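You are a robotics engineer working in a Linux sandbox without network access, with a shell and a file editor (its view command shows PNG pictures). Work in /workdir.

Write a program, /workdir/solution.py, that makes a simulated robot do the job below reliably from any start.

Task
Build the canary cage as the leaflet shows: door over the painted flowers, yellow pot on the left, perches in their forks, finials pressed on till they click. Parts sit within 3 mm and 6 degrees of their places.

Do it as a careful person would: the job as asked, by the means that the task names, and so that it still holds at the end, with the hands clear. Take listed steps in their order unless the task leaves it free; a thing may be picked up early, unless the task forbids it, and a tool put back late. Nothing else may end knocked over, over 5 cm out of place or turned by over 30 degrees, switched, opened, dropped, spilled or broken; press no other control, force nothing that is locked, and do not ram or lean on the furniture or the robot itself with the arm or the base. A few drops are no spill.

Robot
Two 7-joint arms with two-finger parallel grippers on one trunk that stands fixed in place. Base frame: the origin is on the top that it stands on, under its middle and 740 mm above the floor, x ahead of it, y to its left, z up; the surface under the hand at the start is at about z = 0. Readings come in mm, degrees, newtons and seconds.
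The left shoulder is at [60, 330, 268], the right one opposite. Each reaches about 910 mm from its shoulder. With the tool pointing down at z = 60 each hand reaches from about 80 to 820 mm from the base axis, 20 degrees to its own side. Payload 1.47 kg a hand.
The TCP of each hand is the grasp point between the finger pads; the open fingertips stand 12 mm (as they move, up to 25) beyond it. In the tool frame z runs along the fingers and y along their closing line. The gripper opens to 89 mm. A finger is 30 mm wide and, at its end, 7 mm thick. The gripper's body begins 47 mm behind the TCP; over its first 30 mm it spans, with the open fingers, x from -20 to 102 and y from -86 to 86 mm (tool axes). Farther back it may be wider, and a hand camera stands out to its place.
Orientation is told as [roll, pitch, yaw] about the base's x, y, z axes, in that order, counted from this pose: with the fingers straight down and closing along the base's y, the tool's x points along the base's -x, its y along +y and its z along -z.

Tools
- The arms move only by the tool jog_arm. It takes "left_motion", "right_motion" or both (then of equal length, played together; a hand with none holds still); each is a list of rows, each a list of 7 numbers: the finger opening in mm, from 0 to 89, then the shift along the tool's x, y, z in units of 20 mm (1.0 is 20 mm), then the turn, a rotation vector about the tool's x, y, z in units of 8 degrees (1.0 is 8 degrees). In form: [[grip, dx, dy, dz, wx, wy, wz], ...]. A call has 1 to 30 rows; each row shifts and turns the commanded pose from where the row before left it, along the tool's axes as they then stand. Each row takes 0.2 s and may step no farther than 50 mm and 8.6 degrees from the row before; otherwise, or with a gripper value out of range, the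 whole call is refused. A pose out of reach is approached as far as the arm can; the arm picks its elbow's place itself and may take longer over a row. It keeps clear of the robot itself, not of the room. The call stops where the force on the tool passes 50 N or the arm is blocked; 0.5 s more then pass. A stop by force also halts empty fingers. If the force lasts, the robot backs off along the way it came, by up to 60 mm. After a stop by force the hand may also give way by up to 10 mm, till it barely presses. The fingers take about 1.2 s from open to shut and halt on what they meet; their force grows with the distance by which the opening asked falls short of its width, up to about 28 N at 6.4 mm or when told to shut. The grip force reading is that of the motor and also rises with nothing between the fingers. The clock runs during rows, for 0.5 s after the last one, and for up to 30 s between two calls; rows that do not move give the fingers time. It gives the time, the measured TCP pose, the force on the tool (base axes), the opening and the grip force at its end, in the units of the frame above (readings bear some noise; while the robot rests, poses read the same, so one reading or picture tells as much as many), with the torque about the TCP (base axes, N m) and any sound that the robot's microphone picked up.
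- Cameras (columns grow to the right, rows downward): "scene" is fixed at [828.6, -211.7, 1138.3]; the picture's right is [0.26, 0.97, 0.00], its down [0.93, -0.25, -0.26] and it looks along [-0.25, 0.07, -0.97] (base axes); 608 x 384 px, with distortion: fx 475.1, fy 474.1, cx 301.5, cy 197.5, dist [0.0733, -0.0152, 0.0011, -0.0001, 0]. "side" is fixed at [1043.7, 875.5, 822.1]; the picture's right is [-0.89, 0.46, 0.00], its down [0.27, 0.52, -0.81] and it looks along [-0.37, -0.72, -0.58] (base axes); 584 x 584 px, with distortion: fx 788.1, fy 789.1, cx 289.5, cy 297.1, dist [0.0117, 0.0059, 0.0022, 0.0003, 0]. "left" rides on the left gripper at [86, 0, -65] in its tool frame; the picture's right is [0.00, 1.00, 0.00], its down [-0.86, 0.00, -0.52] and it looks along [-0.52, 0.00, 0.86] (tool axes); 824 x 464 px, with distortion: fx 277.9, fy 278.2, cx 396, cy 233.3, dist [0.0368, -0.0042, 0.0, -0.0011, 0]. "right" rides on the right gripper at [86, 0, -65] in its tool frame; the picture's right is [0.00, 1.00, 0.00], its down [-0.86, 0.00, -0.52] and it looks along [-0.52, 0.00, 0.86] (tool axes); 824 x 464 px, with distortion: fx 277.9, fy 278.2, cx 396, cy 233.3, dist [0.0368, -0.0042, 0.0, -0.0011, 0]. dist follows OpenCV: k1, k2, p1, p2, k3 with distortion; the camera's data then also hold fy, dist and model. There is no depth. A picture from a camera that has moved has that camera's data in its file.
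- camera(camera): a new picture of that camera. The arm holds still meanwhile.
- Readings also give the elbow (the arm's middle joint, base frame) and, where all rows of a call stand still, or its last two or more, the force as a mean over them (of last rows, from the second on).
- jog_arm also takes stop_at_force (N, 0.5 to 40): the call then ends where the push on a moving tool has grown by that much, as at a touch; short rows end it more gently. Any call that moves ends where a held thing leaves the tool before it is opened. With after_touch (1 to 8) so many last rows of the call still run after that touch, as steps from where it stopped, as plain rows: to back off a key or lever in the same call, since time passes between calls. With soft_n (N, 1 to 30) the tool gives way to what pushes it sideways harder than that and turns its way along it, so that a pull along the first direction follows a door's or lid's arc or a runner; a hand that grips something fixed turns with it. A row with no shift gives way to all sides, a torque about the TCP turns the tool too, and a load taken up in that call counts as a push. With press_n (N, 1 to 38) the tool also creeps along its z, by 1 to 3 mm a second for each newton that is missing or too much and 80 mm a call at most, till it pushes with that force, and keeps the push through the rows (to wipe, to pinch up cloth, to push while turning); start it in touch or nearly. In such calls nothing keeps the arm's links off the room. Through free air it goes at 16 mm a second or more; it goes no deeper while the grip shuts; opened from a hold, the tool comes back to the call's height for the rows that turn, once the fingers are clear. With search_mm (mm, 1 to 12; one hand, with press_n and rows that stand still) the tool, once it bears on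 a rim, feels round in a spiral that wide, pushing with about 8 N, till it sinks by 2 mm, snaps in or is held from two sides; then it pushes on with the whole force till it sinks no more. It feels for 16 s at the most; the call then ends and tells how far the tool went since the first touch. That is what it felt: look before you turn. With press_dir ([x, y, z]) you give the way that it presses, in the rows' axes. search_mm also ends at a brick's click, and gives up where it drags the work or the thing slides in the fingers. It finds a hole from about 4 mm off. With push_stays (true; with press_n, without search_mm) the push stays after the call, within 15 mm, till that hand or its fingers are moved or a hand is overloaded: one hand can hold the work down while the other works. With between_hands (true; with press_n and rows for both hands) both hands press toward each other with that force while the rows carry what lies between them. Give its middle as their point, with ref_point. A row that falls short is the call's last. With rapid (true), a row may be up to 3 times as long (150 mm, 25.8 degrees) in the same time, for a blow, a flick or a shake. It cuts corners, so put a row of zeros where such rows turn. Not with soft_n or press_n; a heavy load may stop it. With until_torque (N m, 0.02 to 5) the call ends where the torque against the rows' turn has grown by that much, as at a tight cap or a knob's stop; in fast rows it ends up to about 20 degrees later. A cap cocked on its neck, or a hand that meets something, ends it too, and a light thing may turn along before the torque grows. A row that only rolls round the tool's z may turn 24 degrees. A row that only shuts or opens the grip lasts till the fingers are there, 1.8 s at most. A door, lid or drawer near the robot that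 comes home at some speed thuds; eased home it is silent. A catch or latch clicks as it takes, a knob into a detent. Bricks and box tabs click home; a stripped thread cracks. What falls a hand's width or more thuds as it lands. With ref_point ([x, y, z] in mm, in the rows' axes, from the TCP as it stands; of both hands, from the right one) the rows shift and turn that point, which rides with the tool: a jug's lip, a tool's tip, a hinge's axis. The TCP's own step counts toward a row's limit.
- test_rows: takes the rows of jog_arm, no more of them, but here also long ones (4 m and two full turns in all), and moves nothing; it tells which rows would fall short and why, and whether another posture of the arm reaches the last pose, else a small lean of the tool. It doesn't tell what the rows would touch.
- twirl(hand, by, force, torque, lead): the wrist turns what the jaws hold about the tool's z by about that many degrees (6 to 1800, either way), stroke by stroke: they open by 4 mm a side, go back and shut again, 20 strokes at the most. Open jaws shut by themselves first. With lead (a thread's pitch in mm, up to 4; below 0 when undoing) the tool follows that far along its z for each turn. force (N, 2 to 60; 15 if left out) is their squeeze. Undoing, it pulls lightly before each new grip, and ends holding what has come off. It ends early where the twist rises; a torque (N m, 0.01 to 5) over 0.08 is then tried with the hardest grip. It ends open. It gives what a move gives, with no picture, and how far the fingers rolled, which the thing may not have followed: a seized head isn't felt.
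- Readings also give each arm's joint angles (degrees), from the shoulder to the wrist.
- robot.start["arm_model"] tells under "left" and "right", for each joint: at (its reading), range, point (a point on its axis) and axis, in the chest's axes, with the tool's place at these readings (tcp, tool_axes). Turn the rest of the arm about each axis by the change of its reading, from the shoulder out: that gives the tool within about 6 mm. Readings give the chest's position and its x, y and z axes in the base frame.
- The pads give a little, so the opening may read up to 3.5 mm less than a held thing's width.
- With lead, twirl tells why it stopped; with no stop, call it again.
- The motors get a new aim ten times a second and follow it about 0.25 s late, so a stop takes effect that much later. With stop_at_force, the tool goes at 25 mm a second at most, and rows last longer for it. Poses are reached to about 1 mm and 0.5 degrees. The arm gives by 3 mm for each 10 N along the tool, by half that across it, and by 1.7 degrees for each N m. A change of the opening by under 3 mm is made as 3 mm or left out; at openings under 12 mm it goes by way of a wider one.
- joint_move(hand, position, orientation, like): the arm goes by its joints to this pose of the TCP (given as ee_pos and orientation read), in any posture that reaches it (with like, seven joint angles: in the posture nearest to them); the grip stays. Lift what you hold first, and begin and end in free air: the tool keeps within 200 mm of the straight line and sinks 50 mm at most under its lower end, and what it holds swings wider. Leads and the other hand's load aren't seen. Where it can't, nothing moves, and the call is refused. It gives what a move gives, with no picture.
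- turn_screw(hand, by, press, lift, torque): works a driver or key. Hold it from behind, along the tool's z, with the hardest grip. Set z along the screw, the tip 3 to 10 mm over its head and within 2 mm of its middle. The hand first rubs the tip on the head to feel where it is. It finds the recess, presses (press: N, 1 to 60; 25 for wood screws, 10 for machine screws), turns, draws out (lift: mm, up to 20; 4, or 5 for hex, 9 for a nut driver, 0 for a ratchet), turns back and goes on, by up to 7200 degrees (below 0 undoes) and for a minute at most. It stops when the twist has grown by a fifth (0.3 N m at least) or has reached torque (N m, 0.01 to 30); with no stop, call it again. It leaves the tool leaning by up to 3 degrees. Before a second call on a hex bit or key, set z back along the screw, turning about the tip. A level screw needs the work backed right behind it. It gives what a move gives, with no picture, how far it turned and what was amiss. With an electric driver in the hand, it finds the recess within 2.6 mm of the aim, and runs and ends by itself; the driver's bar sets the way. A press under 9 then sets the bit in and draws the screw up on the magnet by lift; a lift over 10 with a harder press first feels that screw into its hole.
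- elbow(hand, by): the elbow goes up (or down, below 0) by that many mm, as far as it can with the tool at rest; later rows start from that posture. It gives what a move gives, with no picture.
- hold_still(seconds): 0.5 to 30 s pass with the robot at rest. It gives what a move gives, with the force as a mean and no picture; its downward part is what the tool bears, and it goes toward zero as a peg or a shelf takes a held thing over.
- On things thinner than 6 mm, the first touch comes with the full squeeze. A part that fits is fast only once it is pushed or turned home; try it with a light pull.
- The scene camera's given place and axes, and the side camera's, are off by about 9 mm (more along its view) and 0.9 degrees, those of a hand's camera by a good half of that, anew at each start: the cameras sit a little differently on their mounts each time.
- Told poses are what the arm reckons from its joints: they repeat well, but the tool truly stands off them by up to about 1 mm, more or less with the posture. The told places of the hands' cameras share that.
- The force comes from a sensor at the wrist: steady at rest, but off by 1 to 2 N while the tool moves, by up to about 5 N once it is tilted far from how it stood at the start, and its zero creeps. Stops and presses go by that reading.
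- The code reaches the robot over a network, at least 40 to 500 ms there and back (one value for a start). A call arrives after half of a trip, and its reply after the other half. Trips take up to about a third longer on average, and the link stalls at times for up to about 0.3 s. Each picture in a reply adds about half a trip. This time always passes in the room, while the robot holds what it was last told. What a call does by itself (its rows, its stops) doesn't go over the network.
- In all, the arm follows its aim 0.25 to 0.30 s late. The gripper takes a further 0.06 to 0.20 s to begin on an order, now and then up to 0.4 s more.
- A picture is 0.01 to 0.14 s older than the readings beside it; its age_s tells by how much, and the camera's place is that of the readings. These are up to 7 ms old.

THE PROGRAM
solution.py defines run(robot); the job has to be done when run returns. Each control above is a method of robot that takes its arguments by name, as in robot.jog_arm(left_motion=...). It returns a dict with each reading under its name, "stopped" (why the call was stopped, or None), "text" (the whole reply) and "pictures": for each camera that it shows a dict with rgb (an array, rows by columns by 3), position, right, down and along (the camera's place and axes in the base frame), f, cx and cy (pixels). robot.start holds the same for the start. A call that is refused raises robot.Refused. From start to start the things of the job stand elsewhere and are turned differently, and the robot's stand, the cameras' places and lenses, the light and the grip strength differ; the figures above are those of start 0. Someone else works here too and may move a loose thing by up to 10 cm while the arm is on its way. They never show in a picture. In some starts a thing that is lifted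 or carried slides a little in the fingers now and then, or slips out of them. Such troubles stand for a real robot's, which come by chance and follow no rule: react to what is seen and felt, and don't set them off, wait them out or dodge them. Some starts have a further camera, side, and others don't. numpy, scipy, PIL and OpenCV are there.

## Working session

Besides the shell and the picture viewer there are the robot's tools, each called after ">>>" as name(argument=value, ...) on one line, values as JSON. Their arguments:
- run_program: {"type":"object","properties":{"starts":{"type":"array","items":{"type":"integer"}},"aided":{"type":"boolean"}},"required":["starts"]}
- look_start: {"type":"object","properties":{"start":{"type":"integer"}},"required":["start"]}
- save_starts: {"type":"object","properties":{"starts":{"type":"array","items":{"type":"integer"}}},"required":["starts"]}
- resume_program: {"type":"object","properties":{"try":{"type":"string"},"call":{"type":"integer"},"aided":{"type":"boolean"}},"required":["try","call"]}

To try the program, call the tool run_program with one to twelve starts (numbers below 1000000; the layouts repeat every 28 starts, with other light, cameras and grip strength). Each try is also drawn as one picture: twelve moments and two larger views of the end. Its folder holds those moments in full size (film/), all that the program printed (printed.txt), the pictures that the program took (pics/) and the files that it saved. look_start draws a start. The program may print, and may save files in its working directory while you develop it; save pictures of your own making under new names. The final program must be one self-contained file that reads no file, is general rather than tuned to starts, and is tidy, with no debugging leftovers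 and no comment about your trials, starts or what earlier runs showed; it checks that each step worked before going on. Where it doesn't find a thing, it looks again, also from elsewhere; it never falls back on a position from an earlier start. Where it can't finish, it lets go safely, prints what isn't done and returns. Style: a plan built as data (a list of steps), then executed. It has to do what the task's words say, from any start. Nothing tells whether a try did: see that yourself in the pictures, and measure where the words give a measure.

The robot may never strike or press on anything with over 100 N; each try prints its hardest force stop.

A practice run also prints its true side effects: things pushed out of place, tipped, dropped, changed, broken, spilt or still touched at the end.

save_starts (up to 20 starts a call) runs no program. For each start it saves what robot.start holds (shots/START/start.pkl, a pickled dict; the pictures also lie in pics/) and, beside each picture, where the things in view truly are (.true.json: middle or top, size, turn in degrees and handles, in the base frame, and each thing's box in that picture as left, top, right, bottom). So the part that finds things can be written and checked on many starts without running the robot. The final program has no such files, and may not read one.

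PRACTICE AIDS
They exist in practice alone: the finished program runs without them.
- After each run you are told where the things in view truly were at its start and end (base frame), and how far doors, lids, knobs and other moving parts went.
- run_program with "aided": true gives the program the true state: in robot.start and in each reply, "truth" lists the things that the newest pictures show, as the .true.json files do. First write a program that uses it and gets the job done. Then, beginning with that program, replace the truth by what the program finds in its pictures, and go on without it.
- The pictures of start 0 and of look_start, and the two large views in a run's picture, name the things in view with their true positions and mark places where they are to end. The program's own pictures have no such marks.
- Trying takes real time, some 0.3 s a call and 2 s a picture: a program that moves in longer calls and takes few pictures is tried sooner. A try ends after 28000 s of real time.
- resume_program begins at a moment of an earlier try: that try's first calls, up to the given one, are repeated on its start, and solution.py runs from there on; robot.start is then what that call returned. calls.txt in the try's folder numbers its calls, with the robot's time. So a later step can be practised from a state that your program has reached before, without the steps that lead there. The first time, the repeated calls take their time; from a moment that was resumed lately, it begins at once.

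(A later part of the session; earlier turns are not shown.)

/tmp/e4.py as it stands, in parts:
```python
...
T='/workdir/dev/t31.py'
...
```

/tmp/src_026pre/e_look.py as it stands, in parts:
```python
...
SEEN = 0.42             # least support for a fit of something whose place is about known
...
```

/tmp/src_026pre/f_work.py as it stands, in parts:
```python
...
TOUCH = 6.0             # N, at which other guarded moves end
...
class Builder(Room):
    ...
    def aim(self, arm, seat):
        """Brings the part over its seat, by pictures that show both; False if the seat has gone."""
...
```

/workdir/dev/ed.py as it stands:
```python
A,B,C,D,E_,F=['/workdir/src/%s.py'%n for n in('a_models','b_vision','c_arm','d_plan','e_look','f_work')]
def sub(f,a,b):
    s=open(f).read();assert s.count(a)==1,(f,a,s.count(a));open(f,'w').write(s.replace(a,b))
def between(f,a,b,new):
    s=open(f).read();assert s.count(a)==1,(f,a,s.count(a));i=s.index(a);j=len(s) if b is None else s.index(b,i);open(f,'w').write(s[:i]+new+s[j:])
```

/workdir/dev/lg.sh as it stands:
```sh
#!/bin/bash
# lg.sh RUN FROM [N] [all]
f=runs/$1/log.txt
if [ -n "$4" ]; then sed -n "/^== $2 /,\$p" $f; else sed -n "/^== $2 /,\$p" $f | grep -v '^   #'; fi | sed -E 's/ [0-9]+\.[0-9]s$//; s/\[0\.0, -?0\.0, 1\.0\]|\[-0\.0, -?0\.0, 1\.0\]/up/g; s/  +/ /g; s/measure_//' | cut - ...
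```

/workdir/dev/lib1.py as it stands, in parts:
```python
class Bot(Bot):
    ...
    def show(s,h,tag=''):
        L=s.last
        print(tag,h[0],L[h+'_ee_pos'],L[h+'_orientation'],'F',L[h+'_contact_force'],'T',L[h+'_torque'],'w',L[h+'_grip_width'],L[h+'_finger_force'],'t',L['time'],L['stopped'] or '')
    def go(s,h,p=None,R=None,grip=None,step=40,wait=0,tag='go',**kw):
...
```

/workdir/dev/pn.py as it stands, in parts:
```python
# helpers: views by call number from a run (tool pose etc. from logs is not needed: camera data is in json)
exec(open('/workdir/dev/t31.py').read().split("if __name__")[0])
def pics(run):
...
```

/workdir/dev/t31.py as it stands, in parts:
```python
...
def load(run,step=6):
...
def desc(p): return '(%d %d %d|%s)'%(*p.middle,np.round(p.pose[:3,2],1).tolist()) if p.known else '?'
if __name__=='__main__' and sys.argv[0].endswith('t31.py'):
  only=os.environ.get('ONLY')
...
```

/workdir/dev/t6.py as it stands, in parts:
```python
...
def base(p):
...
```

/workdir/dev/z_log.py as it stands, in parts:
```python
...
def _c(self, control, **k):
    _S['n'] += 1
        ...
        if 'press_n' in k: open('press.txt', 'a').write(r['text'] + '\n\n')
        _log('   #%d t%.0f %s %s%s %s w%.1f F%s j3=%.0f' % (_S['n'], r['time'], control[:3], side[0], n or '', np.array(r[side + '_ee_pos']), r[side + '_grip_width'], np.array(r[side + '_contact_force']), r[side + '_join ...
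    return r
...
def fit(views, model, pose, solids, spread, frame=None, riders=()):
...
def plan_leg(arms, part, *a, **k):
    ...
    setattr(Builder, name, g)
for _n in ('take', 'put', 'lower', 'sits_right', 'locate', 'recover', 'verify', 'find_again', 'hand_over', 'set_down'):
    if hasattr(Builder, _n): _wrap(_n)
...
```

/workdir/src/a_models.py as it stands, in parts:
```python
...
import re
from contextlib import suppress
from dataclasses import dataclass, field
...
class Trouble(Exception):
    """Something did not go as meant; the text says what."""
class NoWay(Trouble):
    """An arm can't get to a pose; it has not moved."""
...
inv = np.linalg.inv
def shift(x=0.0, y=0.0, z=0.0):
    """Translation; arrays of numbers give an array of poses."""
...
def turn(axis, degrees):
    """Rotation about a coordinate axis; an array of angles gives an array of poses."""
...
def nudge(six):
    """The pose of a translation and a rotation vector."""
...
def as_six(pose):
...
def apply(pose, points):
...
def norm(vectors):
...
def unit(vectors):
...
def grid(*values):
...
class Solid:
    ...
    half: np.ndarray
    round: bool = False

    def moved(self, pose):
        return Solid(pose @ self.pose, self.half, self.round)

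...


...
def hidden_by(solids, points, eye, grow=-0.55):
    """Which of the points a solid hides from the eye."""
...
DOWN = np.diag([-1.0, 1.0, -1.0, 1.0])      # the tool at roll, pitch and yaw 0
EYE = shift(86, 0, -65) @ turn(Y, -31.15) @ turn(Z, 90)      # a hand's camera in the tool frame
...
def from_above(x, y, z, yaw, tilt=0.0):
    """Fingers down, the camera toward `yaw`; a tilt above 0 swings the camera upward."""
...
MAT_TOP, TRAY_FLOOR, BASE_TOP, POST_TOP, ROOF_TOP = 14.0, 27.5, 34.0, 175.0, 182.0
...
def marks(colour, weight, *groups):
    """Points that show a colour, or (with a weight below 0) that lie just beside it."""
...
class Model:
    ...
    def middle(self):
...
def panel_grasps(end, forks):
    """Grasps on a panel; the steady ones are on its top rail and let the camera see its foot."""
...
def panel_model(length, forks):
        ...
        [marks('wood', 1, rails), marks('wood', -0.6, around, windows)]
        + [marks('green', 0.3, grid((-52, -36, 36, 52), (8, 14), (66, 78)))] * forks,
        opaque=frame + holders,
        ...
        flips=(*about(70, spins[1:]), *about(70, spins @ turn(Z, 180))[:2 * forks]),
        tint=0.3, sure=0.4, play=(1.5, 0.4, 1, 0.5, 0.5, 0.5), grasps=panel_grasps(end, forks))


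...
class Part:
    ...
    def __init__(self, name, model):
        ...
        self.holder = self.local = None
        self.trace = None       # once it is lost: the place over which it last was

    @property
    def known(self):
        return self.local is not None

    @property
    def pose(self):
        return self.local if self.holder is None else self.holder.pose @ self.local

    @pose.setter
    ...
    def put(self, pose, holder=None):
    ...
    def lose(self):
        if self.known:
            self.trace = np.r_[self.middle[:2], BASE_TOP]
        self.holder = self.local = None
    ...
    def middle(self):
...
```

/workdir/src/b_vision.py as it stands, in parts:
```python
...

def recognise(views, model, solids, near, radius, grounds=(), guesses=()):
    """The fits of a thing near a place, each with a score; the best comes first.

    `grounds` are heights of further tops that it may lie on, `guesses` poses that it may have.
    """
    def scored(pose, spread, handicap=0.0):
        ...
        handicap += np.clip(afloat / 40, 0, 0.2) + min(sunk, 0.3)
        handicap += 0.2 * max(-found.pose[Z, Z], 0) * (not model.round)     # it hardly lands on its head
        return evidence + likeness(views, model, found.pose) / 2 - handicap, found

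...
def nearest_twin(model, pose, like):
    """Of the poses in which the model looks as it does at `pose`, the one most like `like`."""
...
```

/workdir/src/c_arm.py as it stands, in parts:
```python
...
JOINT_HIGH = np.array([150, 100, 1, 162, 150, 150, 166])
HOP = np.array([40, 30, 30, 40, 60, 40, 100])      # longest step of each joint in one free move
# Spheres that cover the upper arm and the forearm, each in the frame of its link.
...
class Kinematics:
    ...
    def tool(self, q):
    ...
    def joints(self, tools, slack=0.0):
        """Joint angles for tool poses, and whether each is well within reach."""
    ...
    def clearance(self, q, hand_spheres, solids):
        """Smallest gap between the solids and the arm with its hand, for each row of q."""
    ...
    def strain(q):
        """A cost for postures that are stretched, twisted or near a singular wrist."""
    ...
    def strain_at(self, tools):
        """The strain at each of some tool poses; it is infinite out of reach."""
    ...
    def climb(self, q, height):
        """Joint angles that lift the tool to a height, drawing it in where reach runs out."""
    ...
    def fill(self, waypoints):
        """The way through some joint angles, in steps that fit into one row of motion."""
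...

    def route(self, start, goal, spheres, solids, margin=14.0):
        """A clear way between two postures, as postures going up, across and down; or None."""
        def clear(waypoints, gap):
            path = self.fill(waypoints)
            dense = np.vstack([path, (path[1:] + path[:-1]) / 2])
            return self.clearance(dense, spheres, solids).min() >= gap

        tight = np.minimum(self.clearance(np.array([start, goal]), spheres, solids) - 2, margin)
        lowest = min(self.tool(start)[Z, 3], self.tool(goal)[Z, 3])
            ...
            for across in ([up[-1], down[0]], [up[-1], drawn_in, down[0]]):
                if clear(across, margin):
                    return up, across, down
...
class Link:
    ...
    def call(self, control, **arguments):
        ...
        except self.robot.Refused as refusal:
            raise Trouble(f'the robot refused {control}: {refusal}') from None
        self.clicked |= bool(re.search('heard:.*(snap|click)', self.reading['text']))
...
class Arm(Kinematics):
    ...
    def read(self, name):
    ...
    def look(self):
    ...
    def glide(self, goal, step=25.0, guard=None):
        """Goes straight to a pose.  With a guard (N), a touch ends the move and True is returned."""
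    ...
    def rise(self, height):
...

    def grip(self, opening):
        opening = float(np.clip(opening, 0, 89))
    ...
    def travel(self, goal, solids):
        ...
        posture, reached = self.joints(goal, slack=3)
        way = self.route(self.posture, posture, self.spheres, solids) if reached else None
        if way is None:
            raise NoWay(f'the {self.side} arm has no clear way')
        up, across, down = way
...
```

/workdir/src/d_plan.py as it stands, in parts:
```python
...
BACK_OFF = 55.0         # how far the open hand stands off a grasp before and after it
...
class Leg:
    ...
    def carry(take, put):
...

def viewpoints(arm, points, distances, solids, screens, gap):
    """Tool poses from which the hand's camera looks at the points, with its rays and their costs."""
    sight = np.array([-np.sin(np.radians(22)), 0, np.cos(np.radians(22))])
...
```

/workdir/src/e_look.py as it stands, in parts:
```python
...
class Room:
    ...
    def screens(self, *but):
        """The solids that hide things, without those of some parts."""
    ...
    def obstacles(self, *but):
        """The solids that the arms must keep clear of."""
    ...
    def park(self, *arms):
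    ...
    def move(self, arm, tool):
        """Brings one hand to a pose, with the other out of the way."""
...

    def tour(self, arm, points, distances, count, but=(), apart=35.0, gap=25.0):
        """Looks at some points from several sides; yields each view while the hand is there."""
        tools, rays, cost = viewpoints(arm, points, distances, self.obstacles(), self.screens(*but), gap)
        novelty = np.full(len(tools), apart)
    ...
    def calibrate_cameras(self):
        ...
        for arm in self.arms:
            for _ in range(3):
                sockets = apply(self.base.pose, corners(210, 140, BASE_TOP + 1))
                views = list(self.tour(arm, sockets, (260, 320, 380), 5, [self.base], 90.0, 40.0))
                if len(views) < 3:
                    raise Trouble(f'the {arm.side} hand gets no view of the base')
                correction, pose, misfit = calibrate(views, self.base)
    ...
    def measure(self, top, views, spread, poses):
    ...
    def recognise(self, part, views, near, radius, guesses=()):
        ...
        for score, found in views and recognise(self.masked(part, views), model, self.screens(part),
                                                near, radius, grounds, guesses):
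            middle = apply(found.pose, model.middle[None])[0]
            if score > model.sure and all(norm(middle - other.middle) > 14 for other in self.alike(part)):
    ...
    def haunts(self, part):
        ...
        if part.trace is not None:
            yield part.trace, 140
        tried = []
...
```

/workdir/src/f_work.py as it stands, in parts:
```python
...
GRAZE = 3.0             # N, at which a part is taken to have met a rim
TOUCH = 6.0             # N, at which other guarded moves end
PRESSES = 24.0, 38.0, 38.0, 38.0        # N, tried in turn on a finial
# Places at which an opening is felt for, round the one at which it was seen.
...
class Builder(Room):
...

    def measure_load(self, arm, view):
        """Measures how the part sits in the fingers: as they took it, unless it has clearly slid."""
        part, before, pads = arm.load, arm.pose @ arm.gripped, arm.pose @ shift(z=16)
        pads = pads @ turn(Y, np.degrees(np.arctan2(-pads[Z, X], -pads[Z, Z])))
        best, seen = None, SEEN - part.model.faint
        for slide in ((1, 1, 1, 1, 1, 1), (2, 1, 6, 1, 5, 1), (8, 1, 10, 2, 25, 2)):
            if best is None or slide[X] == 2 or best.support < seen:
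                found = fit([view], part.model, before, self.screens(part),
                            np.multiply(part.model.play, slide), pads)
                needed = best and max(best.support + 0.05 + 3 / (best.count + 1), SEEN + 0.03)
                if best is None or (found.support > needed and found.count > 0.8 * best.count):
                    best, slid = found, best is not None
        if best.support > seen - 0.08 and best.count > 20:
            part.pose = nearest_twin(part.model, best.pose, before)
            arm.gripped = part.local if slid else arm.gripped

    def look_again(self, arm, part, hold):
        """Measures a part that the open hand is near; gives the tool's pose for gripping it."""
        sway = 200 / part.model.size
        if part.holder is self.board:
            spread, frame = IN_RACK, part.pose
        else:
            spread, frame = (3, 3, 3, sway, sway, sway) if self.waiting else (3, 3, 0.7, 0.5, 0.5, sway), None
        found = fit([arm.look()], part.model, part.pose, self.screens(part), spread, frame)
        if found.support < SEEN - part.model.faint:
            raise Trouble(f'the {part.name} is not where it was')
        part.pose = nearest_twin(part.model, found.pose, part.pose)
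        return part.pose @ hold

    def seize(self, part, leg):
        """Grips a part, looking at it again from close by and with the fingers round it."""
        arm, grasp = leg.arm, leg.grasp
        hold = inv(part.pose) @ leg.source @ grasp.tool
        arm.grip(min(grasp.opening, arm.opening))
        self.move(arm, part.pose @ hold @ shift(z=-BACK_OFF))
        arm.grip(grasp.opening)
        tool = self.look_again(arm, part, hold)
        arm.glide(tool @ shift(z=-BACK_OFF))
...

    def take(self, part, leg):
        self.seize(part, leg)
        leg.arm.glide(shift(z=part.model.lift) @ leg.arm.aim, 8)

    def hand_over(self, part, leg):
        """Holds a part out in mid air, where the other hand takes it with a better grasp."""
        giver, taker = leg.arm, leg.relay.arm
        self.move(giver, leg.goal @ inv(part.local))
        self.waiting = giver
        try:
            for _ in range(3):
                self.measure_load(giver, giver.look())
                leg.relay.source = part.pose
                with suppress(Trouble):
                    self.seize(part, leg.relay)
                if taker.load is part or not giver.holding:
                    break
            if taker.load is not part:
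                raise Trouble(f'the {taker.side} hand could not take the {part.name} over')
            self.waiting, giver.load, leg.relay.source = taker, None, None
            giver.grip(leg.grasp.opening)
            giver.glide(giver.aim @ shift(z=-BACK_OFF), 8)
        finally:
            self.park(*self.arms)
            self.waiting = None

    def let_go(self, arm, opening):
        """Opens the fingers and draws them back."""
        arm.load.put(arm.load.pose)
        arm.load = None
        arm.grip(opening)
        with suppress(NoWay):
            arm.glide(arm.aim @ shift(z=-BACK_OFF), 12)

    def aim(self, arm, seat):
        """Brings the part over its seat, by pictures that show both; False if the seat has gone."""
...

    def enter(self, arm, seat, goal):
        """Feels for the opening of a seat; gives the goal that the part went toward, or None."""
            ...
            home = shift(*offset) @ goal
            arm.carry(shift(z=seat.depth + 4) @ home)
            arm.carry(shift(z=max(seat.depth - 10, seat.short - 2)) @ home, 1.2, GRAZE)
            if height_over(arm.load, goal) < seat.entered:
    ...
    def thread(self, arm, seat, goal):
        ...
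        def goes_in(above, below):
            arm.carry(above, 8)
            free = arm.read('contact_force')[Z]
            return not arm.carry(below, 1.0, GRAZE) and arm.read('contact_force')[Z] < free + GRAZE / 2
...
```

```bash
cd /workdir; cat > /tmp/e.py <<'E'
exec(open('/workdir/dev/ed.py').read())
sub(A,"from contextlib import suppress","from contextlib import contextmanager, suppress")
sub(A,"    round: bool = False\n    tint:","    round: bool = False\n    sheet: bool = False                                 # the hand that holds it sees only its edge\n    tint:")
sub(A,"tint=0.3, sure=0.4, play=(1.5, 0.4, 1, 0.5, 0.5, 0.5), grasps=panel_grasps(end, forks))","sheet=True, tint=0.3, sure=0.4, play=(1, 0.4, 0.7, 0.5, 0.3, 0.5),\n        grasps=panel_grasps(end, forks))")
# route
sub(C,"HOP = np","SAG = 30.0          # how far a carried part may slide down in the fingers unseen\nHOP = np")
sub(C,'''    def route(self, start, goal, spheres, solids, margin=14.0):
        """A clear way between two postures, as postures going up, across and down; or None."""
        def clear(waypoints, gap):
            path = self.fill(waypoints)
            dense = np.vstack([path, (path[1:] + path[:-1]) / 2])
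            return self.clearance(dense, spheres, solids).min() >= gap

''','''    def route(self, start, goal, spheres, solids, sag=0.0, margin=14.0):
        """A clear way between two postures, as postures going up, across and down; or None."""
        def clear(waypoints, gap, hand=spheres):
            path = self.fill(waypoints)
            dense = np.vstack([path, (path[1:] + path[:-1]) / 2])
            return self.clearance(dense, hand, solids).min() >= gap

        sagging = np.vstack([spheres, spheres + (*(-sag * self.tool(start)[Z, :3]), 0)]) if sag else spheres
''')
sub(C,"if clear(across, margin):","if clear(across, margin, sagging):")
sub(C,"""        way = self.route(self.posture, posture, self.spheres, solids) if reached else None
        if way is None:
""","""        ways = (self.route(self.posture, posture, self.spheres, solids, sag)
                for sag in ((0,) if self.load is None else (SAG, 0)))
        way = reached and next(filter(None, ways), None)
        if not way:
""")
# viewpoints
between(D,"def viewpoints(",None,'''def viewpoints(arm, points, distances, solids, screens, gap, normal=None):
    """Tool poses from which the hand's camera looks at the points, with its rays and their costs.

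    It is to look from above, or else along the normal of a face.
    """
    sight = np.array([-np.sin(np.radians(22)), 0, np.cos(np.radians(22))])
    pitches = (-15, 0, 20, 35) if normal is None else (-50, -35, -20, 0)
    rows = grid(range(0, 360, 20), pitches, (-20, 0, 20), distances)
    yaw, pitch, roll, distance = rows.T
    back = -EYE[:3, 3] - distance[:, None] * sight
    tools = from_above(*points.mean(0), yaw, pitch) @ turn(X, roll) @ shift(*back.T)
    q, reached = arm.joints(tools)
    reached[reached] = arm.clearance(q[reached], arm.spheres, solids) > gap
    tools, q, rows = tools[reached], q[reached], rows[reached]
    rays = tools[:, :3, :3] @ sight
    hidden = [hidden_by(screens, points, (tool @ EYE)[:3, 3]).mean() for tool in tools]
    aslant = np.degrees(np.arccos(np.abs(rays[:, Z] if normal is None else rays @ normal).clip(0, 1)))
    cost = (arm.strain(q) + 8 * np.array(hidden) + 3 * (rows[:, 3] / distances[0] - 1)
            + (rows[:, 2] / 30) ** 2 + (rows[:, 1] / 45) ** 2 + norm(q - arm.posture) / 200
            + (aslant / (35 if normal is None else 22)) ** 2)
    return tools, rays, cost
''')
sub(E_,"but=(), apart=35.0, gap=25.0):","but=(), apart=35.0, gap=25.0, normal=None):")
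sub(E_,"viewpoints(arm, points, distances, self.obstacles(), self.screens(*but), gap)","viewpoints(\n            arm, points, distances, self.obstacles(), self.screens(*but), gap, normal)")
sub(E_,"    def tour(self,",'''    @contextmanager
    def held_out(self, arm):
        """Lets an arm wait with its part while the other, which is given, moves; then parks that one."""
        self.waiting = arm
        try:
            yield next(other for other in self.arms if other is not arm)
        finally:
            self.park(*self.arms)
            self.waiting = None

    def tour(self,''')
# work
between(F,"    def measure_load(","    def look_again(",'''    def measure_load(self, arm, view):
        """Measures how the part sits in the fingers: as they took it, unless it has clearly slid."""
        part, before = arm.load, arm.pose @ arm.gripped
        best, *others = [
            fit([view], part.model, before, self.screens(part), np.multiply(part.model.play, slide), arm.pads)
            for slide in SLIDES[:1 if part.model.sheet else None]]
        slid = False
        for found in others:
            needed = max(best.support + 0.05 + 3 / (best.count + 1), SEEN + 0.03)
            if found.support > needed and found.count > 0.8 * best.count:
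                best, slid = found, True
        if best.support > SEEN - part.model.faint - 0.08 and best.count > 20:
            part.pose = nearest_twin(part.model, best.pose, before)
            arm.gripped = part.local if slid else arm.gripped

    def look_across(self, arm, watcher, by_cage):
        """Lets the free hand look at the face of a held panel, which tells how far that has slid.

        With `by_cage`, the cage in the same picture makes up for how the two arms disagree.
        """
        part, pads = arm.load, arm.pads
        points = apply(part.pose, part.model.marks[0][2])
        for view in self.tour(watcher, points, (270, 330, 400), 3, [part], 20.0, 35.0, part.pose[:3, Y]):
            seen = np.eye(4)
            if by_cage:
                cage = self.measure(self.base, [view], (2, 2, 1.5, 0.3, 0.3, 0.5), [self.base.pose])
                seen = cage.pose @ inv(self.base.pose) if cage.support > SEEN and cage.count > 150 else seen
            found = max((fit([view], part.model, seen @ part.pose, self.screens(part),
                             (slide, 1, slide, 0.6, slide, 0.6), seen @ pads) for slide in (2, 7, 14)),
                        key=lambda found: found.support)
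            if found.support > SEEN + 0.05 and found.count > 60:
                slide = as_six(inv(seen @ pads) @ found.pose @ inv(part.pose) @ pads) * (1, 0, 1, 0, 1, 0)
                part.pose = pads @ nudge(slide) @ inv(pads) @ part.pose
                arm.gripped = part.local
                return

''')
sub(F,"PRESSES =","SLIDES = (1, 1, 1, 1, 1, 1), (2, 1, 6, 1, 5, 1), (8, 1, 10, 2, 25, 2)      # multiples of a part's play\nPRESSES =")
sub(C,"    @property\n    def posture(self):",'''    @property
    def pads(self):
        """The frame in which a held part may slide: between the pads, with its z as steep as can be."""
        pose = self.pose @ shift(z=16)
        return pose @ turn(Y, np.degrees(np.arctan2(-pose[Z, X], -pose[Z, Z])))

    @property
    def posture(self):''')
between(F,"    def take(self","    def let_go(",'''    def take(self, part, leg):
        """Grips a part and lifts it; a panel that leans on something is first tipped clear of that."""
        self.seize(part, leg)
        normal = part.pose[:3, Y] * np.sign(part.pose[Z, Y])
        if part.model.sheet and 0.12 < normal[Z] < 0.9:
            skin = apply(part.pose, part.model.skin)
            foot, axis = shift(*skin[skin[:, Z].argmin()]), unit(np.cross((0, 0, 1), normal))
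            with suppress(NoWay):
                leg.arm.carry(shift(z=3) @ foot @ nudge(np.r_[0, 0, 0, 6 * axis]) @ inv(foot) @ part.pose, 3, TOUCH)
        leg.arm.glide(shift(z=part.model.lift) @ leg.arm.aim, 8)

    def hand_over(self, part, leg):
        """Holds a part out in mid air, where the other hand takes it with a better grasp."""
        giver = leg.arm
        self.move(giver, leg.goal @ inv(part.local))
        with self.held_out(giver) as taker:
            for _ in range(3):
                if part.model.sheet:
                    self.look_across(giver, taker, False)
                else:
                    self.measure_load(giver, giver.look())
                leg.relay.source = part.pose
                with suppress(Trouble):
                    self.seize(part, leg.relay)
                if taker.load is part or not giver.holding:
                    break
            if taker.load is not part:
                raise Trouble(f'the {taker.side} hand could not take the {part.name} over')
            self.waiting, giver.load, leg.relay.source = taker, None, None
            giver.grip(leg.grasp.opening)
            giver.glide(giver.aim @ shift(z=-BACK_OFF), 8)

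''')
between(F,"    def aim(self","    def enter(",'''    def aim(self, arm, seat, goal):
        """Brings the part over its seat, by pictures that show both; False if that went amiss."""
        part = arm.load

        def over():
            return shift(z=seat.hover) @ nearest_twin(part.model, seat.pose, goal)

        def seen():
            view = arm.look()
            self.measure_load(arm, view)
            return not seat.final or self.measure_cage([view])

        asides = shift(*np.dot(seat.asides, unit((goal @ inv(part.local))[:3, :2].T * (1, 1, 0))).T)
        strains = arm.strain_at(asides @ over() @ inv(part.local)) + np.arange(len(asides)) / 2
        aside = asides[strains.argmin()] if np.isfinite(strains).any() else np.eye(4)
        self.move(arm, arm.above(aside @ over() @ inv(part.local), SAG))
        if part.model.sheet:
            if not seen():
                return False
            with self.held_out(arm) as watcher:
                self.look_across(arm, watcher, seat.final)
        for _ in range(3):
            if arm.carry(aside @ over(), 5, BUMP):
                arm.rise(arm.pose[Z, 3] + 20)
                seen()
                return False
            if not seen():
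                return False
            if displacement(part.model, aside @ over(), part.pose) < 4:
                break
        return not arm.carry(over(), 5, BUMP)

''')
sub(F,"TOUCH = 6.0","BUMP = 4.5              # N, at which a part is taken to have run into something\nTOUCH = 6.0")
sub(F,"            arm.carry(shift(z=seat.depth + 4) @ home)\n","            if arm.carry(shift(z=seat.depth + 4) @ home, 5, TOUCH):\n                break\n")
sub(F,"            arm.carry(above, 8)\n","            if arm.carry(above, 4, TOUCH):\n                return False\n")
sub(F,"""        for _ in range(3):
            goal = nearest_twin(part.model, seat.pose, leg.goal)
            self.move(arm, shift(z=seat.hover) @ goal @ inv(part.local))
            if not self.aim(arm, seat):
""","""        for _ in range(4):
            if not self.aim(arm, seat, nearest_twin(part.model, seat.pose, leg.goal)):
""")
sub(C,"    def grip(self",'''    def above(self, tool, rise):
        """The pose over another from which the hand comes down to that."""
        posture, reached = self.joints(tool, slack=3)
        return self.tool(self.climb(posture, tool[Z, 3] + rise)[-1]) if reached else tool

    def grip(self''')
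E
python /tmp/e.py; sed -i "s/    if who == 'measure_load': who += .*/    if who == 'measure_load': who += str(_sys._getframe(1).f_locals.get('slide', [0])[0])/; s/'hand_over', 'set_down')/'hand_over', 'set_down', 'look_across', 'aim')/" dev/z_log.py; python --version; ./build.sh dev && echo ok
cat > dev/t56.py <<'E'
# watcher viewpoints for every panel seat
exec(open('/workdir/dev/t31.py').read().split("if __name__")[0])
for run in sys.argv[1:]:
    b=load(run,6);out=''
    for text,act,args in make_plan(b):
        if act==b.draw_base_near: b.base.pose=shift(*b.way_for_base(*args))@b.base.pose
        if act!=b.fit_part: continue
        n,seat=args
        if 'panel' not in n: b.spare(n)[0].put(seat.pose,b.base);continue
        p=b.choose(n,seat);leg=plan_leg(b.arms,p,seat,b.board,b.obstacles(p))
        if leg is None: out+=' X';p.put(seat.pose,b.base);continue
        a=leg.arm;w=b.arms[a is b.arms[0]];tool=a.above(shift(z=seat.hover)@leg.goal@leg.grasp.tool,SAG)
        for arm,pose in ((a,tool),(w,w.parking)):
            b.link.reading=dict(b.link.reading);b.link.reading[arm.side+'_ee_pos']=pose[:3,3];b.link.reading[arm.side+'_orientation']=Rotation.from_matrix((pose@DOWN)[:3,:3]).as_euler('xyz',degrees=True);b.link.reading[arm.side+'_grip_width']=20
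        p.put(tool@inv(leg.grasp.tool),a);a.load=p;b.waiting=a
        pts=apply(p.pose,p.model.marks[0][2]);T,rays,c=viewpoints(w,pts,(270,330,400),b.obstacles(),b.screens(p),35,p.pose[:3,1])
        ok=[i for i in np.argsort(c)[:5] if w.route(w.posture,w.joints(T[i])[0],w.spheres,b.obstacles())]
        out+=' | %s rise%d'%(a.side[0],tool[2,3]-(shift(z=seat.hover)@leg.goal@leg.grasp.tool)[2,3])+(' c%.1f a%d d%d'%(c[ok[0]],np.degrees(np.arccos(abs(rays[ok[0]]@p.pose[:3,1]))),norm((T[ok[0]]@EYE)[:3,3]-p.middle)) if ok else ' NONE')
        a.load=b.waiting=None;p.put(seat.pose,b.base)
    print(run,out,flush=True)
E
ls runs | grep -E '^02[456]' | tr '\n' ' '; (python dev/t56.py 025_start{1,5,9,10,15,18} > /tmp/o1 & python dev/t56.py 025_start{19,21,22,27} 024_start{0,2} > /tmp/o2; wait); cat /tmp/o1 /tmp/o2
```

```text
Python 3.13.15
ok
024_start0 024_start2 024_start24 024_start25 024_start26 024_start4 025_start1 025_start10 025_start15 025_start18 025_start19 025_start21 025_start22 025_start27 025_start5 025_start9 026_start11 026_start13 026_start14 026_start16 026_start17 026_start20 026_start23 026_start27 026_start6 026_start8 025_start1  | r rise29 c3.7 a26 d265 | l rise29 c3.6 a20 d269 | r rise30 c3.3 a20 d269 | l rise29 c3.6 a26 d265
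025_start5  | r rise29 c4.1 a29 d274 | r rise30 c3.5 a19 d269 | r rise29 c3.3 a19 d269 | r rise29 c4.3 a29 d265
025_start9  | r rise29 c3.1 a20 d265 | r rise29 c3.6 a15 d269 | r rise30 c3.6 a15 d269 | r rise30 c3.0 a20 d274
025_start10  | r rise29 c3.4 a15 d274 | r rise29 c3.4 a21 d269 | r rise29 c3.2 a21 d269 | r rise29 c3.9 a25 d265
025_start15  | r rise29 c3.0 a17 d274 | r rise29 c5.3 a35 d269 | r rise29 c5.3 a35 d269 | r rise29 c2.9 a17 d265
025_start18  | r rise30 c3.0 a18 d274 | r rise30 c3.6 a16 d269 | r rise29 c3.6 a16 d269 | r rise29 c3.1 a18 d265
025_start19  | r rise29 c3.5 a20 d265 | r rise29 c3.4 a15 d269 | r rise29 c3.6 a15 d269 | r rise30 c3.2 a20 d274
025_start21  | r rise30 c7.2 a47 d273 | r rise29 c3.2 a20 d269 | r rise30 c3.6 a20 d269 | r rise29 c3.8 a26 d274
025_start22  | r rise30 c3.1 a18 d265 | r rise29 c4.7 a31 d269 | r rise29 c3.7 a16 d269 | r rise30 c3.0 a18 d274
025_start27  | r rise29 c4.3 a30 d274 | r rise29 c3.4 a18 d269 | r rise29 c3.2 a18 d269 | r rise30 c4.5 a30 d265
024_start0  | r rise29 c3.0 a18 d274 | r rise30 c3.6 a16 d269 | r rise30 c4.7 a30 d269 | r rise30 c3.2 a18 d265
024_start2  | r rise29 c3.1 a18 d265 | r rise29 c4.6 a31 d269 | r rise30 c4.3 a16 d329 | r rise30 c3.0 a18 d274
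```

```bash
cd /workdir; python - <<'E'
exec(open('/workdir/dev/ed.py').read())
sub(C,"raise Trouble(f'the robot refused","raise NoWay(f'the robot refused")
E
(timeout 500 python dev/t31.py 025_start{1,5,9,10,15} > /tmp/o1 & timeout 500 python dev/t31.py 025_start{18,19,21,22,27} > /tmp/o2; wait); cat /tmp/o1 /tmp/o2
```

```text
025_start1 ye(288 266 28|[-0.0, 0.0, 1.0]) bl(318 341 28|[0.0, 0.0, 1.0]) fi(865 -210 23|[0.0, -1.0, 0.0]) fi(831 -152 22|[-0.8, -0.6, 0.1]) fi(798 -177 29|[0.0, -0.0, 1.0]) fi(834 -150 43|[-0.0, -0.0, 1.0])
   025_start1  way[0. 0.] try:X po1:X fi2:r14l fi1:X
025_start5 ye(628 180 29|[0.0, 0.0, 1.0]) bl? fi(650 -553 26|[-1.0, 0.2, 0.1]) fi(711 -606 23|[0.6, 0.8, -0.0]) fi(705 -611 37|[0.1, 0.4, 0.9]) fi(632 -600 29|[0.0, 0.0, 1.0])
   025_start5  way[0. 0.] blue pot? fi1:r8 fi2:X
025_start9 ye(669 218 30|[-0.0, -0.0, 1.0]) bl? fi(688 -590 24|[-0.4, 0.9, 0.0]) fi(683 -552 24|[-1.0, 0.2, 0.0]) fi(618 -544 24|[0.6, 0.8, 0.0]) fi(615 -549 42|[0.0, -0.0, 1.0])
   025_start9  way[0. 0.] blue pot? fi1:r7 fi3:r9 fi2:r12r
025_start10 ye(630 180 28|[0.0, -0.0, 1.0]) bl(737 206 28|[-0.0, -0.0, 1.0]) fi(600 -602 23|[-0.4, -0.9, -0.0]) fi(596 -543 23|[-0.8, -0.6, -0.0]) fi(757 -529 8|[-0.6, 0.8, 0.0]) fi(604 -594 42|[-0.0, -0.0, 1.0])
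   025_start10  way[0. 0.] fi2:r8 fi3:r8 fi1:r12r
025_start15 ye(667 181 29|[0.0, 0.0, 1.0]) bl? fi(701 -552 23|[1.0, 0.2, 0.0]) fi(627 -557 30|[-0.0, 0.0, 1.0]) fi? fi(624 -562 43|[-0.1, -0.0, 1.0])
   025_start15  way[-40.07 -12.59] blue pot? fi1:r12l finial 3?
025_start18 ye(665 186 28|[0.0, 0.0, 1.0]) bl? fi(619 -513 22|[-0.1, 1.0, -0.0]) fi(690 -515 22|[0.1, -1.0, -0.0]) fi(634 -457 22|[-0.9, 0.5, -0.0]) fi(714 -472 29|[0.0, 0.0, 1.0])
   025_start18  way[0. 0.] blue pot? fi1:r8 fi3:r12l fi2:r12r
025_start19 ye(710 96 28|[0.0, -0.0, 1.0]) bl? fi(681 -578 23|[-1.0, -0.3, 0.0]) fi(687 -533 23|[-1.0, 0.2, 0.0]) fi(628 -624 9|[-0.4, -0.9, 0.0]) fi(650 -540 30|[0.0, 0.0, 1.0])
   025_start19  way[0. 0.] blue pot? fi1:r7 fi2:r11 fi3:X
025_start21 ye(630 180 30|[-0.0, 0.0, 1.0]) bl(713 195 29|[-0.0, 0.0, 1.0]) fi(604 -540 23|[-1.0, -0.1, -0.0]) fi(689 -557 24|[-0.7, 0.7, 0.0]) fi(773 -512 9|[-0.9, 0.4, 0.0]) fi(612 -539 37|[-0.0, 0.1, 1.0])
   025_start21  way[-40.55 -10.95] bal:r12 fi2:r7 fi1:r8 fi3:X
025_start22 ye(639 185 30|[-0.0, -0.0, 1.0]) bl? fi(595 -433 23|[-0.0, 1.0, -0.0]) fi(681 -511 30|[-0.0, 0.0, 1.0]) fi(677 -557 29|[-0.0, -0.0, 1.0]) fi(595 -585 15|[-0.1, 0.3, 1.0])
   025_start22  way[-39.51 -14.25] blue pot? fi1:r12r
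025_start27 ye(629 179 29|[0.0, -0.0, 1.0]) bl? fi(673 -643 9|[-0.9, 0.4, 0.0]) fi(613 -557 24|[-0.3, 1.0, -0.0]) fi(650 -539 32|[0.0, 0.0, 1.0]) fi(618 -562 38|[0.3, 0.1, 1.0])
   025_start27  way[0. 0.] blue pot? fi2:r7 fi1:r11
```

```bash
cd /workdir; ./build.sh resume 026_start27 14 16
```

```text
resume at call 236
```

>>> resume_program(try="026_start27", call=236, aided=true)

```text
start 27: the program ran to its end; ended at 736 s after 141 calls; force stops 0; side effects: none; picture: runs/027_start27/film.png
truly, at the start (base frame, mm): cage base middle [581.0, -164.0, 17.0], turned 95.0 degrees; floor tray middle [678.0, -417.0, 23.0], turned 90.0 degrees; cage roof middle [498.0, -465.0, 65.0], turned 90.0 degrees; corner post middle [430.0, 253.0, 106.0], turned 90.0 degrees; corner post middle [485.0, 253.0, 106.0], turned 90.0 degrees; corner post middle [540.0, 253.0, 106.0], turned 90.0 degrees; corner post middle [595.0, 253.0, 106.0], turned 90.0 degrees; door panel middle [570.0, 95.0, 84.0], turned 90.0 degrees; back panel middle [527.0, 95.0, 84.0], turned -90.0 degrees; end panel middle [470.0, 130.0, 84.0], turned 90.0 degrees; end panel middle [422.0, 130.0, 84.0], turned 90.0 degrees; perch middle [625.0, 65.0, 28.0], turned 90.0 degrees; perch middle [668.0, 65.0, 28.0], turned 90.0 degrees; seed pot middle [630.0, 180.0, 29.0], turned 90.0 degrees; water pot middle [658.0, 322.0, 18.0], turned 173.0 degrees; finial middle [705.0, -540.0, 29.0], turned 90.0 degrees
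truly, at the end (base frame, mm): cage base middle [581.0, -164.0, 17.0], turned 95.0 degrees; floor tray middle [678.0, -417.0, 23.0], turned 90.0 degrees; cage roof middle [498.0, -465.0, 65.0], turned 90.0 degrees; corner post middle [660.0, -262.0, 102.0], turned 95.0 degrees; corner post middle [521.0, -275.0, 102.0], turned 4.0 degrees; corner post middle [502.0, -66.0, 102.0], turned -85.0 degrees; corner post middle [642.0, -54.0, 102.0], turned -175.0 degrees; door panel middle [570.0, 95.0, 84.0], turned 90.0 degrees; back panel middle [519.0, -169.0, 104.0], turned -85.0 degrees; end panel middle [470.0, 130.0, 84.0], turned 90.0 degrees; end panel middle [592.0, -269.0, 104.0], turned 5.0 degrees; perch middle [625.0, 65.0, 28.0], turned 90.0 degrees; perch middle [668.0, 65.0, 28.0], turned 90.0 degrees; seed pot middle [630.0, 180.0, 29.0], turned 90.0 degrees; water pot middle [658.0, 322.0, 18.0], turned 173.0 degrees; finial middle [705.0, -540.0, 29.0], turned 90.0 degrees
built 377 calls 418 s
```

```bash
cd /workdir; W=175 dev/lg.sh 027_start27 14 90
```

```text
== 14 back panel fitted call 236 real 0
 LEG back panel right final c3.2 at[-28. 0. 145.6] z[0.0, 0.0, -1.0] (519.8 94.2 14.9|-89.9|up)>(511.7 -169.7 34.6|-85.1|up)
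 > take
 fit look_again<seize back panel pics[243] sup 0.69 n163 d[ 0.2 0.4 0.1 -0.4 -0.1 -0.2] -> (520.2 94.0 15.0|-90.1|[0.01, 0.0, 1.0]) 0.2s T[-0.8 0.7 -0.9] t0
 fit look_again<seize back panel pics[248] sup 0.58 n184 d[-0.5 0.2 0.1 -0.1 0.3 -0. ] -> (520.4 94.5 15.1|-90.1|[0.01, -0.0, 1.0]) 0.2s T[-1.1 0.5 -1. ] t0
 !! Slipped it slipped out of the right hand
 > recover
 > locate
 fit check_racks<inspect end pics[260, 264, 268, 272, 277] sup 0.62 n694 d[-0.2 0.1 -0.8 -0.2 -0.2 0.1] -> (421.7 128.8 14.2|90.2|up) 0.6s T[ 0.4 1.2 -0.2] t0
 fit check_racks<inspect end pics[260, 264, 268, 272, 277] sup 0.61 n695 d[-0.2 0.1 -0.8 3.3 -0.2 0. ] -> (421.7 128.8 14.2|90.2|up) 0.7s T[ 0.4 1.2 -0.2] t0
 fit check_racks<inspect end pics[260, 264, 268, 272, 277] sup 0.62 n693 d[-0.2 0. -0.8 -3.6 -0.2 0.1] -> (421.7 128.8 14.2|90.2|up) 0.6s T[ 0.4 1.2 -0.2] t0
 fit check_racks<inspect end pics[260, 264, 268, 272, 277] sup 0.63 n601 d[-0.1 0.6 0.1 0.3 -0. 0. ] -> (469.1 129.0 15.0|90.1|[0.01, 0.0, 1.0]) 0.6s T[ 0.4 0.8 -1. ] t0
 fit check_racks<inspect end pics[260, 264, 268, 272, 277] sup 0.62 n605 d[-0.1 0.6 0.1 3.7 -0. 0. ] -> (469.2 129.0 15.0|90.1|[0.01, 0.0, 1.0]) 0.6s T[ 0.4 0.8 -1. ] t0
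 fit check_racks<inspect end pics[260, 264, 268, 272, 277] sup 0.62 n601 d[-0.1 0.7 0.1 -3.2 -0. -0. ] -> (469.1 129.0 15.1|90.1|[0.01, 0.0, 1.0]) 0.5s T[ 0.5 0.8 -1. ] t0
 fit check_racks<inspect back panel pics[260, 264, 268, 272, 277] sup 0.60 n1049 d[-0.1 -0.9 -0.4 -0.4 -0.2 0. ] -> (575.7 94.2 14.4|90.1|up) 0.8s T[ 1.6 0.8 -0.4] t0
 fit check_racks<inspect back panel pics[260, 264, 268, 272, 277] sup 0.59 n1050 d[-0.1 -0.9 -0.4 3.1 -0.2 0. ] -> (575.7 94.2 14.4|90.1|up) 0.8s T[ 1.6 0.8 -0.4] t0
 fit check_racks<inspect back panel pics[260, 264, 268, 272, 277] sup 0.60 n1049 d[-0.1 -0.9 -0.4 -3.9 -0.2 0. ] -> (575.7 94.2 14.4|90.1|up) 0.8s T[ 1.6 0.8 -0.4] t0
 recognise back panel pics[260, 264, 268, 272, 277] r140 0.63/0.49/946(520.1 93.4 14.6|-89.9|up) 0.59/0.45/966(520.2 93.6 14.6|90.0|up) 0.57/0.49/946(520.1 93.4 14.5|-89.9|up)
 fit check_racks<inspect end pics[280, 283, 286] sup 0.64 n452 d[-0. 0. -0.1 0.2 0.1 -0.1] -> (421.7 128.8 14.2|90.1|up) 0.5s T[ 0.1 1.1 -0.2] t0
 fit check_racks<inspect end pics[280, 283, 286] sup 0.64 n452 d[-0. -0. -0.1 3.7 0.1 -0.1] -> (421.7 128.8 14.2|90.1|up) 0.5s T[ 0.1 1.1 -0.2] t0
 fit check_racks<inspect end pics[280, 283, 286] sup 0.63 n452 d[ 0. 0. -0.1 -3.3 0.1 -0.1] -> (421.6 128.8 14.2|90.1|up) 0.4s T[ 0.1 1.1 -0.2] t0
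 fit check_racks<inspect end pics[280, 283, 286] sup 0.59 n429 d[-0.1 -1.4 -0.7 -0.4 0. -0. ] -> (470.5 128.9 14.4|90.1|up) 0.4s T[-0.5 0.8 -0.4] t0
 fit check_racks<inspect end pics[280, 283, 286] sup 0.60 n428 d[-0.1 -1.4 -0.7 3.1 0. 0. ] -> (470.5 128.9 14.4|90.1|up) 0.3s T[-0.5 0.8 -0.4] t0
 fit check_racks<inspect end pics[280, 283, 286] sup 0.59 n428 d[-0.1 -1.4 -0.6 -3.9 0. 0. ] -> (470.5 128.9 14.3|90.1|up) 0.3s T[-0.5 0.8 -0.3] t0
 fit check_racks<inspect back panel pics[280, 283, 286] sup 0.62 n546 d[-0.1 0.3 0.5 0.1 -0.1 0.1] -> (575.3 94.1 14.9|90.2|up) 0.5s T[ 1.8 1. -0.9] t0
 fit check_racks<inspect back panel pics[280, 283, 286] sup 0.62 n547 d[-0.1 0.2 0.5 3.6 -0.1 0.1] -> (575.5 94.1 14.9|90.2|up) 0.5s T[ 1.7 1. -0.9] t0
 fit check_racks<inspect back panel pics[280, 283, 286] sup 0.62 n547 d[-0.1 0.4 0.5 -3.4 -0.1 0.1] -> (575.3 94.1 14.9|90.2|up) 0.5s T[ 1.8 1. -0.9] t0
 recognise back panel pics[280, 283, 286] r15 0.67/0.54/589(520.9 92.8 14.8|-90.0|up) 0.61/0.51/586(520.9 93.1 14.7|90.0|up) 0.60/0.54/589(521.0 92.9 14.8|-90.0|up)
 LEG back panel right final c3.2 at[-28. 0. 145.6] z[0.0, 0.0, -1.0] (520.9 92.8 14.8|-90.0|up)>(511.7 -169.7 34.6|-85.1|up)
 > take
 fit look_again<seize back panel pics[293] sup 0.73 n178 d[ 0.4 0.9 0.1 -0. 0.4 -0.1] -> (520.8 93.7 15.0|-90.2|up) 0.1s T[-1. 0.1 -1. ] t0
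 fit look_again<seize back panel pics[298] sup 0.64 n175 d[ 0.2 -0.4 0.1 0.2 0.3 0.1] -> (520.7 93.4 15.1|-90.1|[0.01, 0.0, 1.0]) 0.1s T[-1.1 0.6 -1. ] t0
 > put
 > aim
 fit load1<seen back panel pics[306] sup 0.69 n113 d[0.3 1.5 1.7 0.3 0.4 0.3] -> (514.8 -198.1 230.6|-85.3|[0.0, -0.01, 1.0]) 0.1s T[-1.1 0.3 1.4] t0
 fit cage<aim base pics[306] sup 0.80 n502 d[ 0.9 0. 0.3 0.1 0.1 -0. ] -> (582.4 -163.7 0.3|94.9|up) 0.6s T[-1.5 -0.3 -0.3] t0
 > look_across
 fit look_across<aim base pics[314] sup 0.73 n483 d[-1.8 -2.3 0.6 -0.1 -0. 0.1] -> (580.6 -166.0 0.6|95.0|up) 0.6s T[ 0.4 2. -0.6] t0
 fit look_across<g back panel pics[314] sup 0.60 n283 d[ 0.4 0.7 -1.4 -0.1 -0.2 -0.2] -> (513.4 -199.7 232.3|-85.0|[0.0, -0.01, 1.0]) 0.2s T[ 0.6 1.5 -0.3] t0
 fit look_across<g back panel pics[314] sup 0.60 n283 d[ 0.4 0.7 -1.4 -0.1 -0.2 -0.2] -> (513.4 -199.7 232.3|-85.0|[-0.0, -0.01, 1.0]) 0.2s T[ 0.6 1.5 -0.3] t0
 fit look_across<g back panel pics[314] sup 0.60 n284 d[ 0.4 0.7 -1.4 -0.1 -0.1 -0.2] -> (513.4 -199.7 232.3|-85.0|[0.0, -0.01, 1.0]) 0.2s T[ 0.6 1.5 -0.3] t0
 fit load1<seen back panel pics[323] sup 0.65 n105 d[ 0.5 0.2 0.8 0.1 -0.2 0. ] -> (515.2 -199.8 202.0|-85.3|up) 0.1s T[-1.4 -0.1 0.1] t0
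 fit cage<aim base pics[323] sup 0.81 n480 d[ 0. 0.1 0.3 0.1 0.1 -0. ] -> (582.4 -163.6 0.3|94.9|up) 0.6s T[-1.4 -0.4 -0.3] t0
 < aim True
 > lower
 < lower True
 > sits_right
 fit cage<g base pics[336] sup 0.75 n543 d[ 0. -0.4 0.7 0.2 0.2 0.1] -> (582.4 -163.9 0.7|95.0|up) 0.5s T[-1.4 -0. -0.7] t0
 fit sits_right<g back panel pics[336] sup 0.77 n179 d[-0. 1.4 1.1 -1.6 -0. 0.1] -> (512.8 -170.7 35.9|-85.0|[0.0, 0.03, 1.0]) 0.2s T[-0.9 -0.7 -1.9] t0
 < sits_right True
== 15 end panel fitted call 336 real 313
 LEG end panel 1 right final c3.0 at[ 0. 0. 145.6] z[0.0, 0.0, -1.0] (421.7 128.8 14.2|-89.9|up)>(591.6 -268.6 34.3|-175.0|up)
 LEG end panel 2 right final c3.0 at[ 0. 0. 145.6] z[0.0, 0.0, -1.0] (470.5 128.9 14.4|-89.9|up)>(591.6 -268.6 34.3|-175.0|up)
 LEG end panel 1 right final c3.0 at[ 0. 0. 145.6] z[0.0, 0.0, -1.0] (421.7 128.8 14.2|-89.9|up)>(591.6 -268.6 34.3|-175.0|up)
 > take
 fit look_again<seize end pics[342] sup 0.71 n109 d[-0.1 -0.5 -0. 0.3 0.2 -0.3] -> (422.1 128.7 14.2|89.8|[0.01, 0.0, 1.0]) 0.1s T[-0.8 1. -0.2] t0
 fit look_again<seize end pics[347] sup 0.62 n129 d[ 1.2 -1.2 0. -0.6 -0.5 -0. ] -> (423.3 129.9 14.2|89.8|up) 0.1s T[-1.3 0.4 -0.2] t0
 > put
 > aim
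 fit load1<seen end pics[355] sup 0.61 n101 d[0.1 0.1 0.1 0. 0.4 0. ] -> (562.2 -271.4 232.9|-174.8|up) 0.1s T[-0.1 -0.4 0.1] t0
 fit cage<aim base pics[355] sup 0.81 n509 d[-0.2 0.6 1. 0.1 -0.1 0. ] -> (582.2 -163.3 1.0|95.0|up) 0.4s T[-1.2 -0.7 -1. ] t0
 > look_across
 fit look_across<aim base pics[359] sup 0.69 n187 d[-2.5 -1.6 -0.1 0.1 0.1 0.2] -> (579.6 -164.8 -0.1|95.2|up) 0.4s T[1.3 0.9 0.1] t0
 fit look_across<g end pics[359] sup 0.48 n161 d[ 0.6 0.3 -1.7 0.3 -0.3 -0.1] -> (560.8 -272.5 233.6|-174.5|[0.01, -0.01, 1.0]) 0.2s T[ 0.7 1. -0.6] t0
 fit look_across<g end pics[359] sup 0.48 n159 d[ 0.7 0.3 -1.8 0.3 -0.3 -0.1] -> (560.7 -272.3 233.7|-174.5|[0.01, -0.01, 1.0]) 0.2s T[ 0.7 0.9 -0.7] t0
 fit look_across<g end pics[359] sup 0.48 n160 d[ 0.7 0.3 -1.7 0.3 -0.3 -0.1] -> (560.8 -272.5 233.6|-174.5|[0.01, -0.01, 1.0]) 0.2s T[ 0.7 1. -0.6] t0
 fit load1<seen end pics[364] sup 0.57 n98 d[ 0. 0.1 -0. 0.2 0.2 0. ] -> (562.6 -269.9 203.7|-175.0|[-0.01, -0.01, 1.0]) 0.1s T[-0.1 -0.4 -1.7] t0
 fit cage<aim base pics[364] sup 0.77 n538 d[ 0.3 -0.3 0.9 0. -0.1 0. ] -> (582.5 -163.6 0.9|95.0|up) 0.5s T[-1.4 -0.4 -0.9] t0
 < aim True
 > lower
 < lower True
 > sits_right
 fit cage<g base pics[377] sup 0.72 n541 d[-0.7 -0.1 1.2 0.1 -0.1 0.1] -> (581.9 -163.7 1.2|95.1|up) 0.6s T[-0.8 -0.3 -1.2] t0
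 fit sits_right<g end pics[377] sup 0.67 n92 d[-0.1 0.8 -0.2 0.7 0.3 0. ] -> (590.6 -266.7 34.9|-174.9|[0.0, -0.01, 1.0]) 0.1s T[ 1.1 -1.4 -0.9] t0
 < sits_right True
```

```bash
cd /workdir; python - <<'E'
exec(open('/workdir/dev/ed.py').read())
sub(A,"self.trace = None       # once it is lost: the place over which it last was","self.trace = None       # once it is lost: the pose that it last had")
sub(A,"self.trace = np.r_[self.middle[:2], BASE_TOP]","self.trace = self.pose")
sub(A,"marks('green', 0.3, grid((-52","marks('green', 0.45, grid((-52")
sub(E_,"yield part.trace, 140","yield np.r_[apply(part.trace, part.model.middle[None])[0, :2], BASE_TOP], 140")
sub(E_,"near, radius, grounds, guesses):\n            middle","near, radius, grounds, guesses, part.trace):\n            middle")
sub(B,"grounds=(), guesses=()):\n    \"\"\"The fits","grounds=(), guesses=(), last=None):\n    \"\"\"The fits")
sub(B,"`guesses` poses that it may have.\n","`guesses` poses that it may have,\n    and `last` is the pose from which it fell.\n")
sub(B,"""        handicap += 0.2 * max(-found.pose[Z, Z], 0) * (not model.round)     # it hardly lands on its head
""","""        if model.flips and not model.round and last is not None:
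            spun = norm(as_six(inv(last) @ nearest_twin(model, found.pose, last))[3:])
            handicap += 0.2 * max(-found.pose[Z, Z], 0) + 0.05 * spun / 180
""")
E
./build.sh dev
```

```text
(no output)
```

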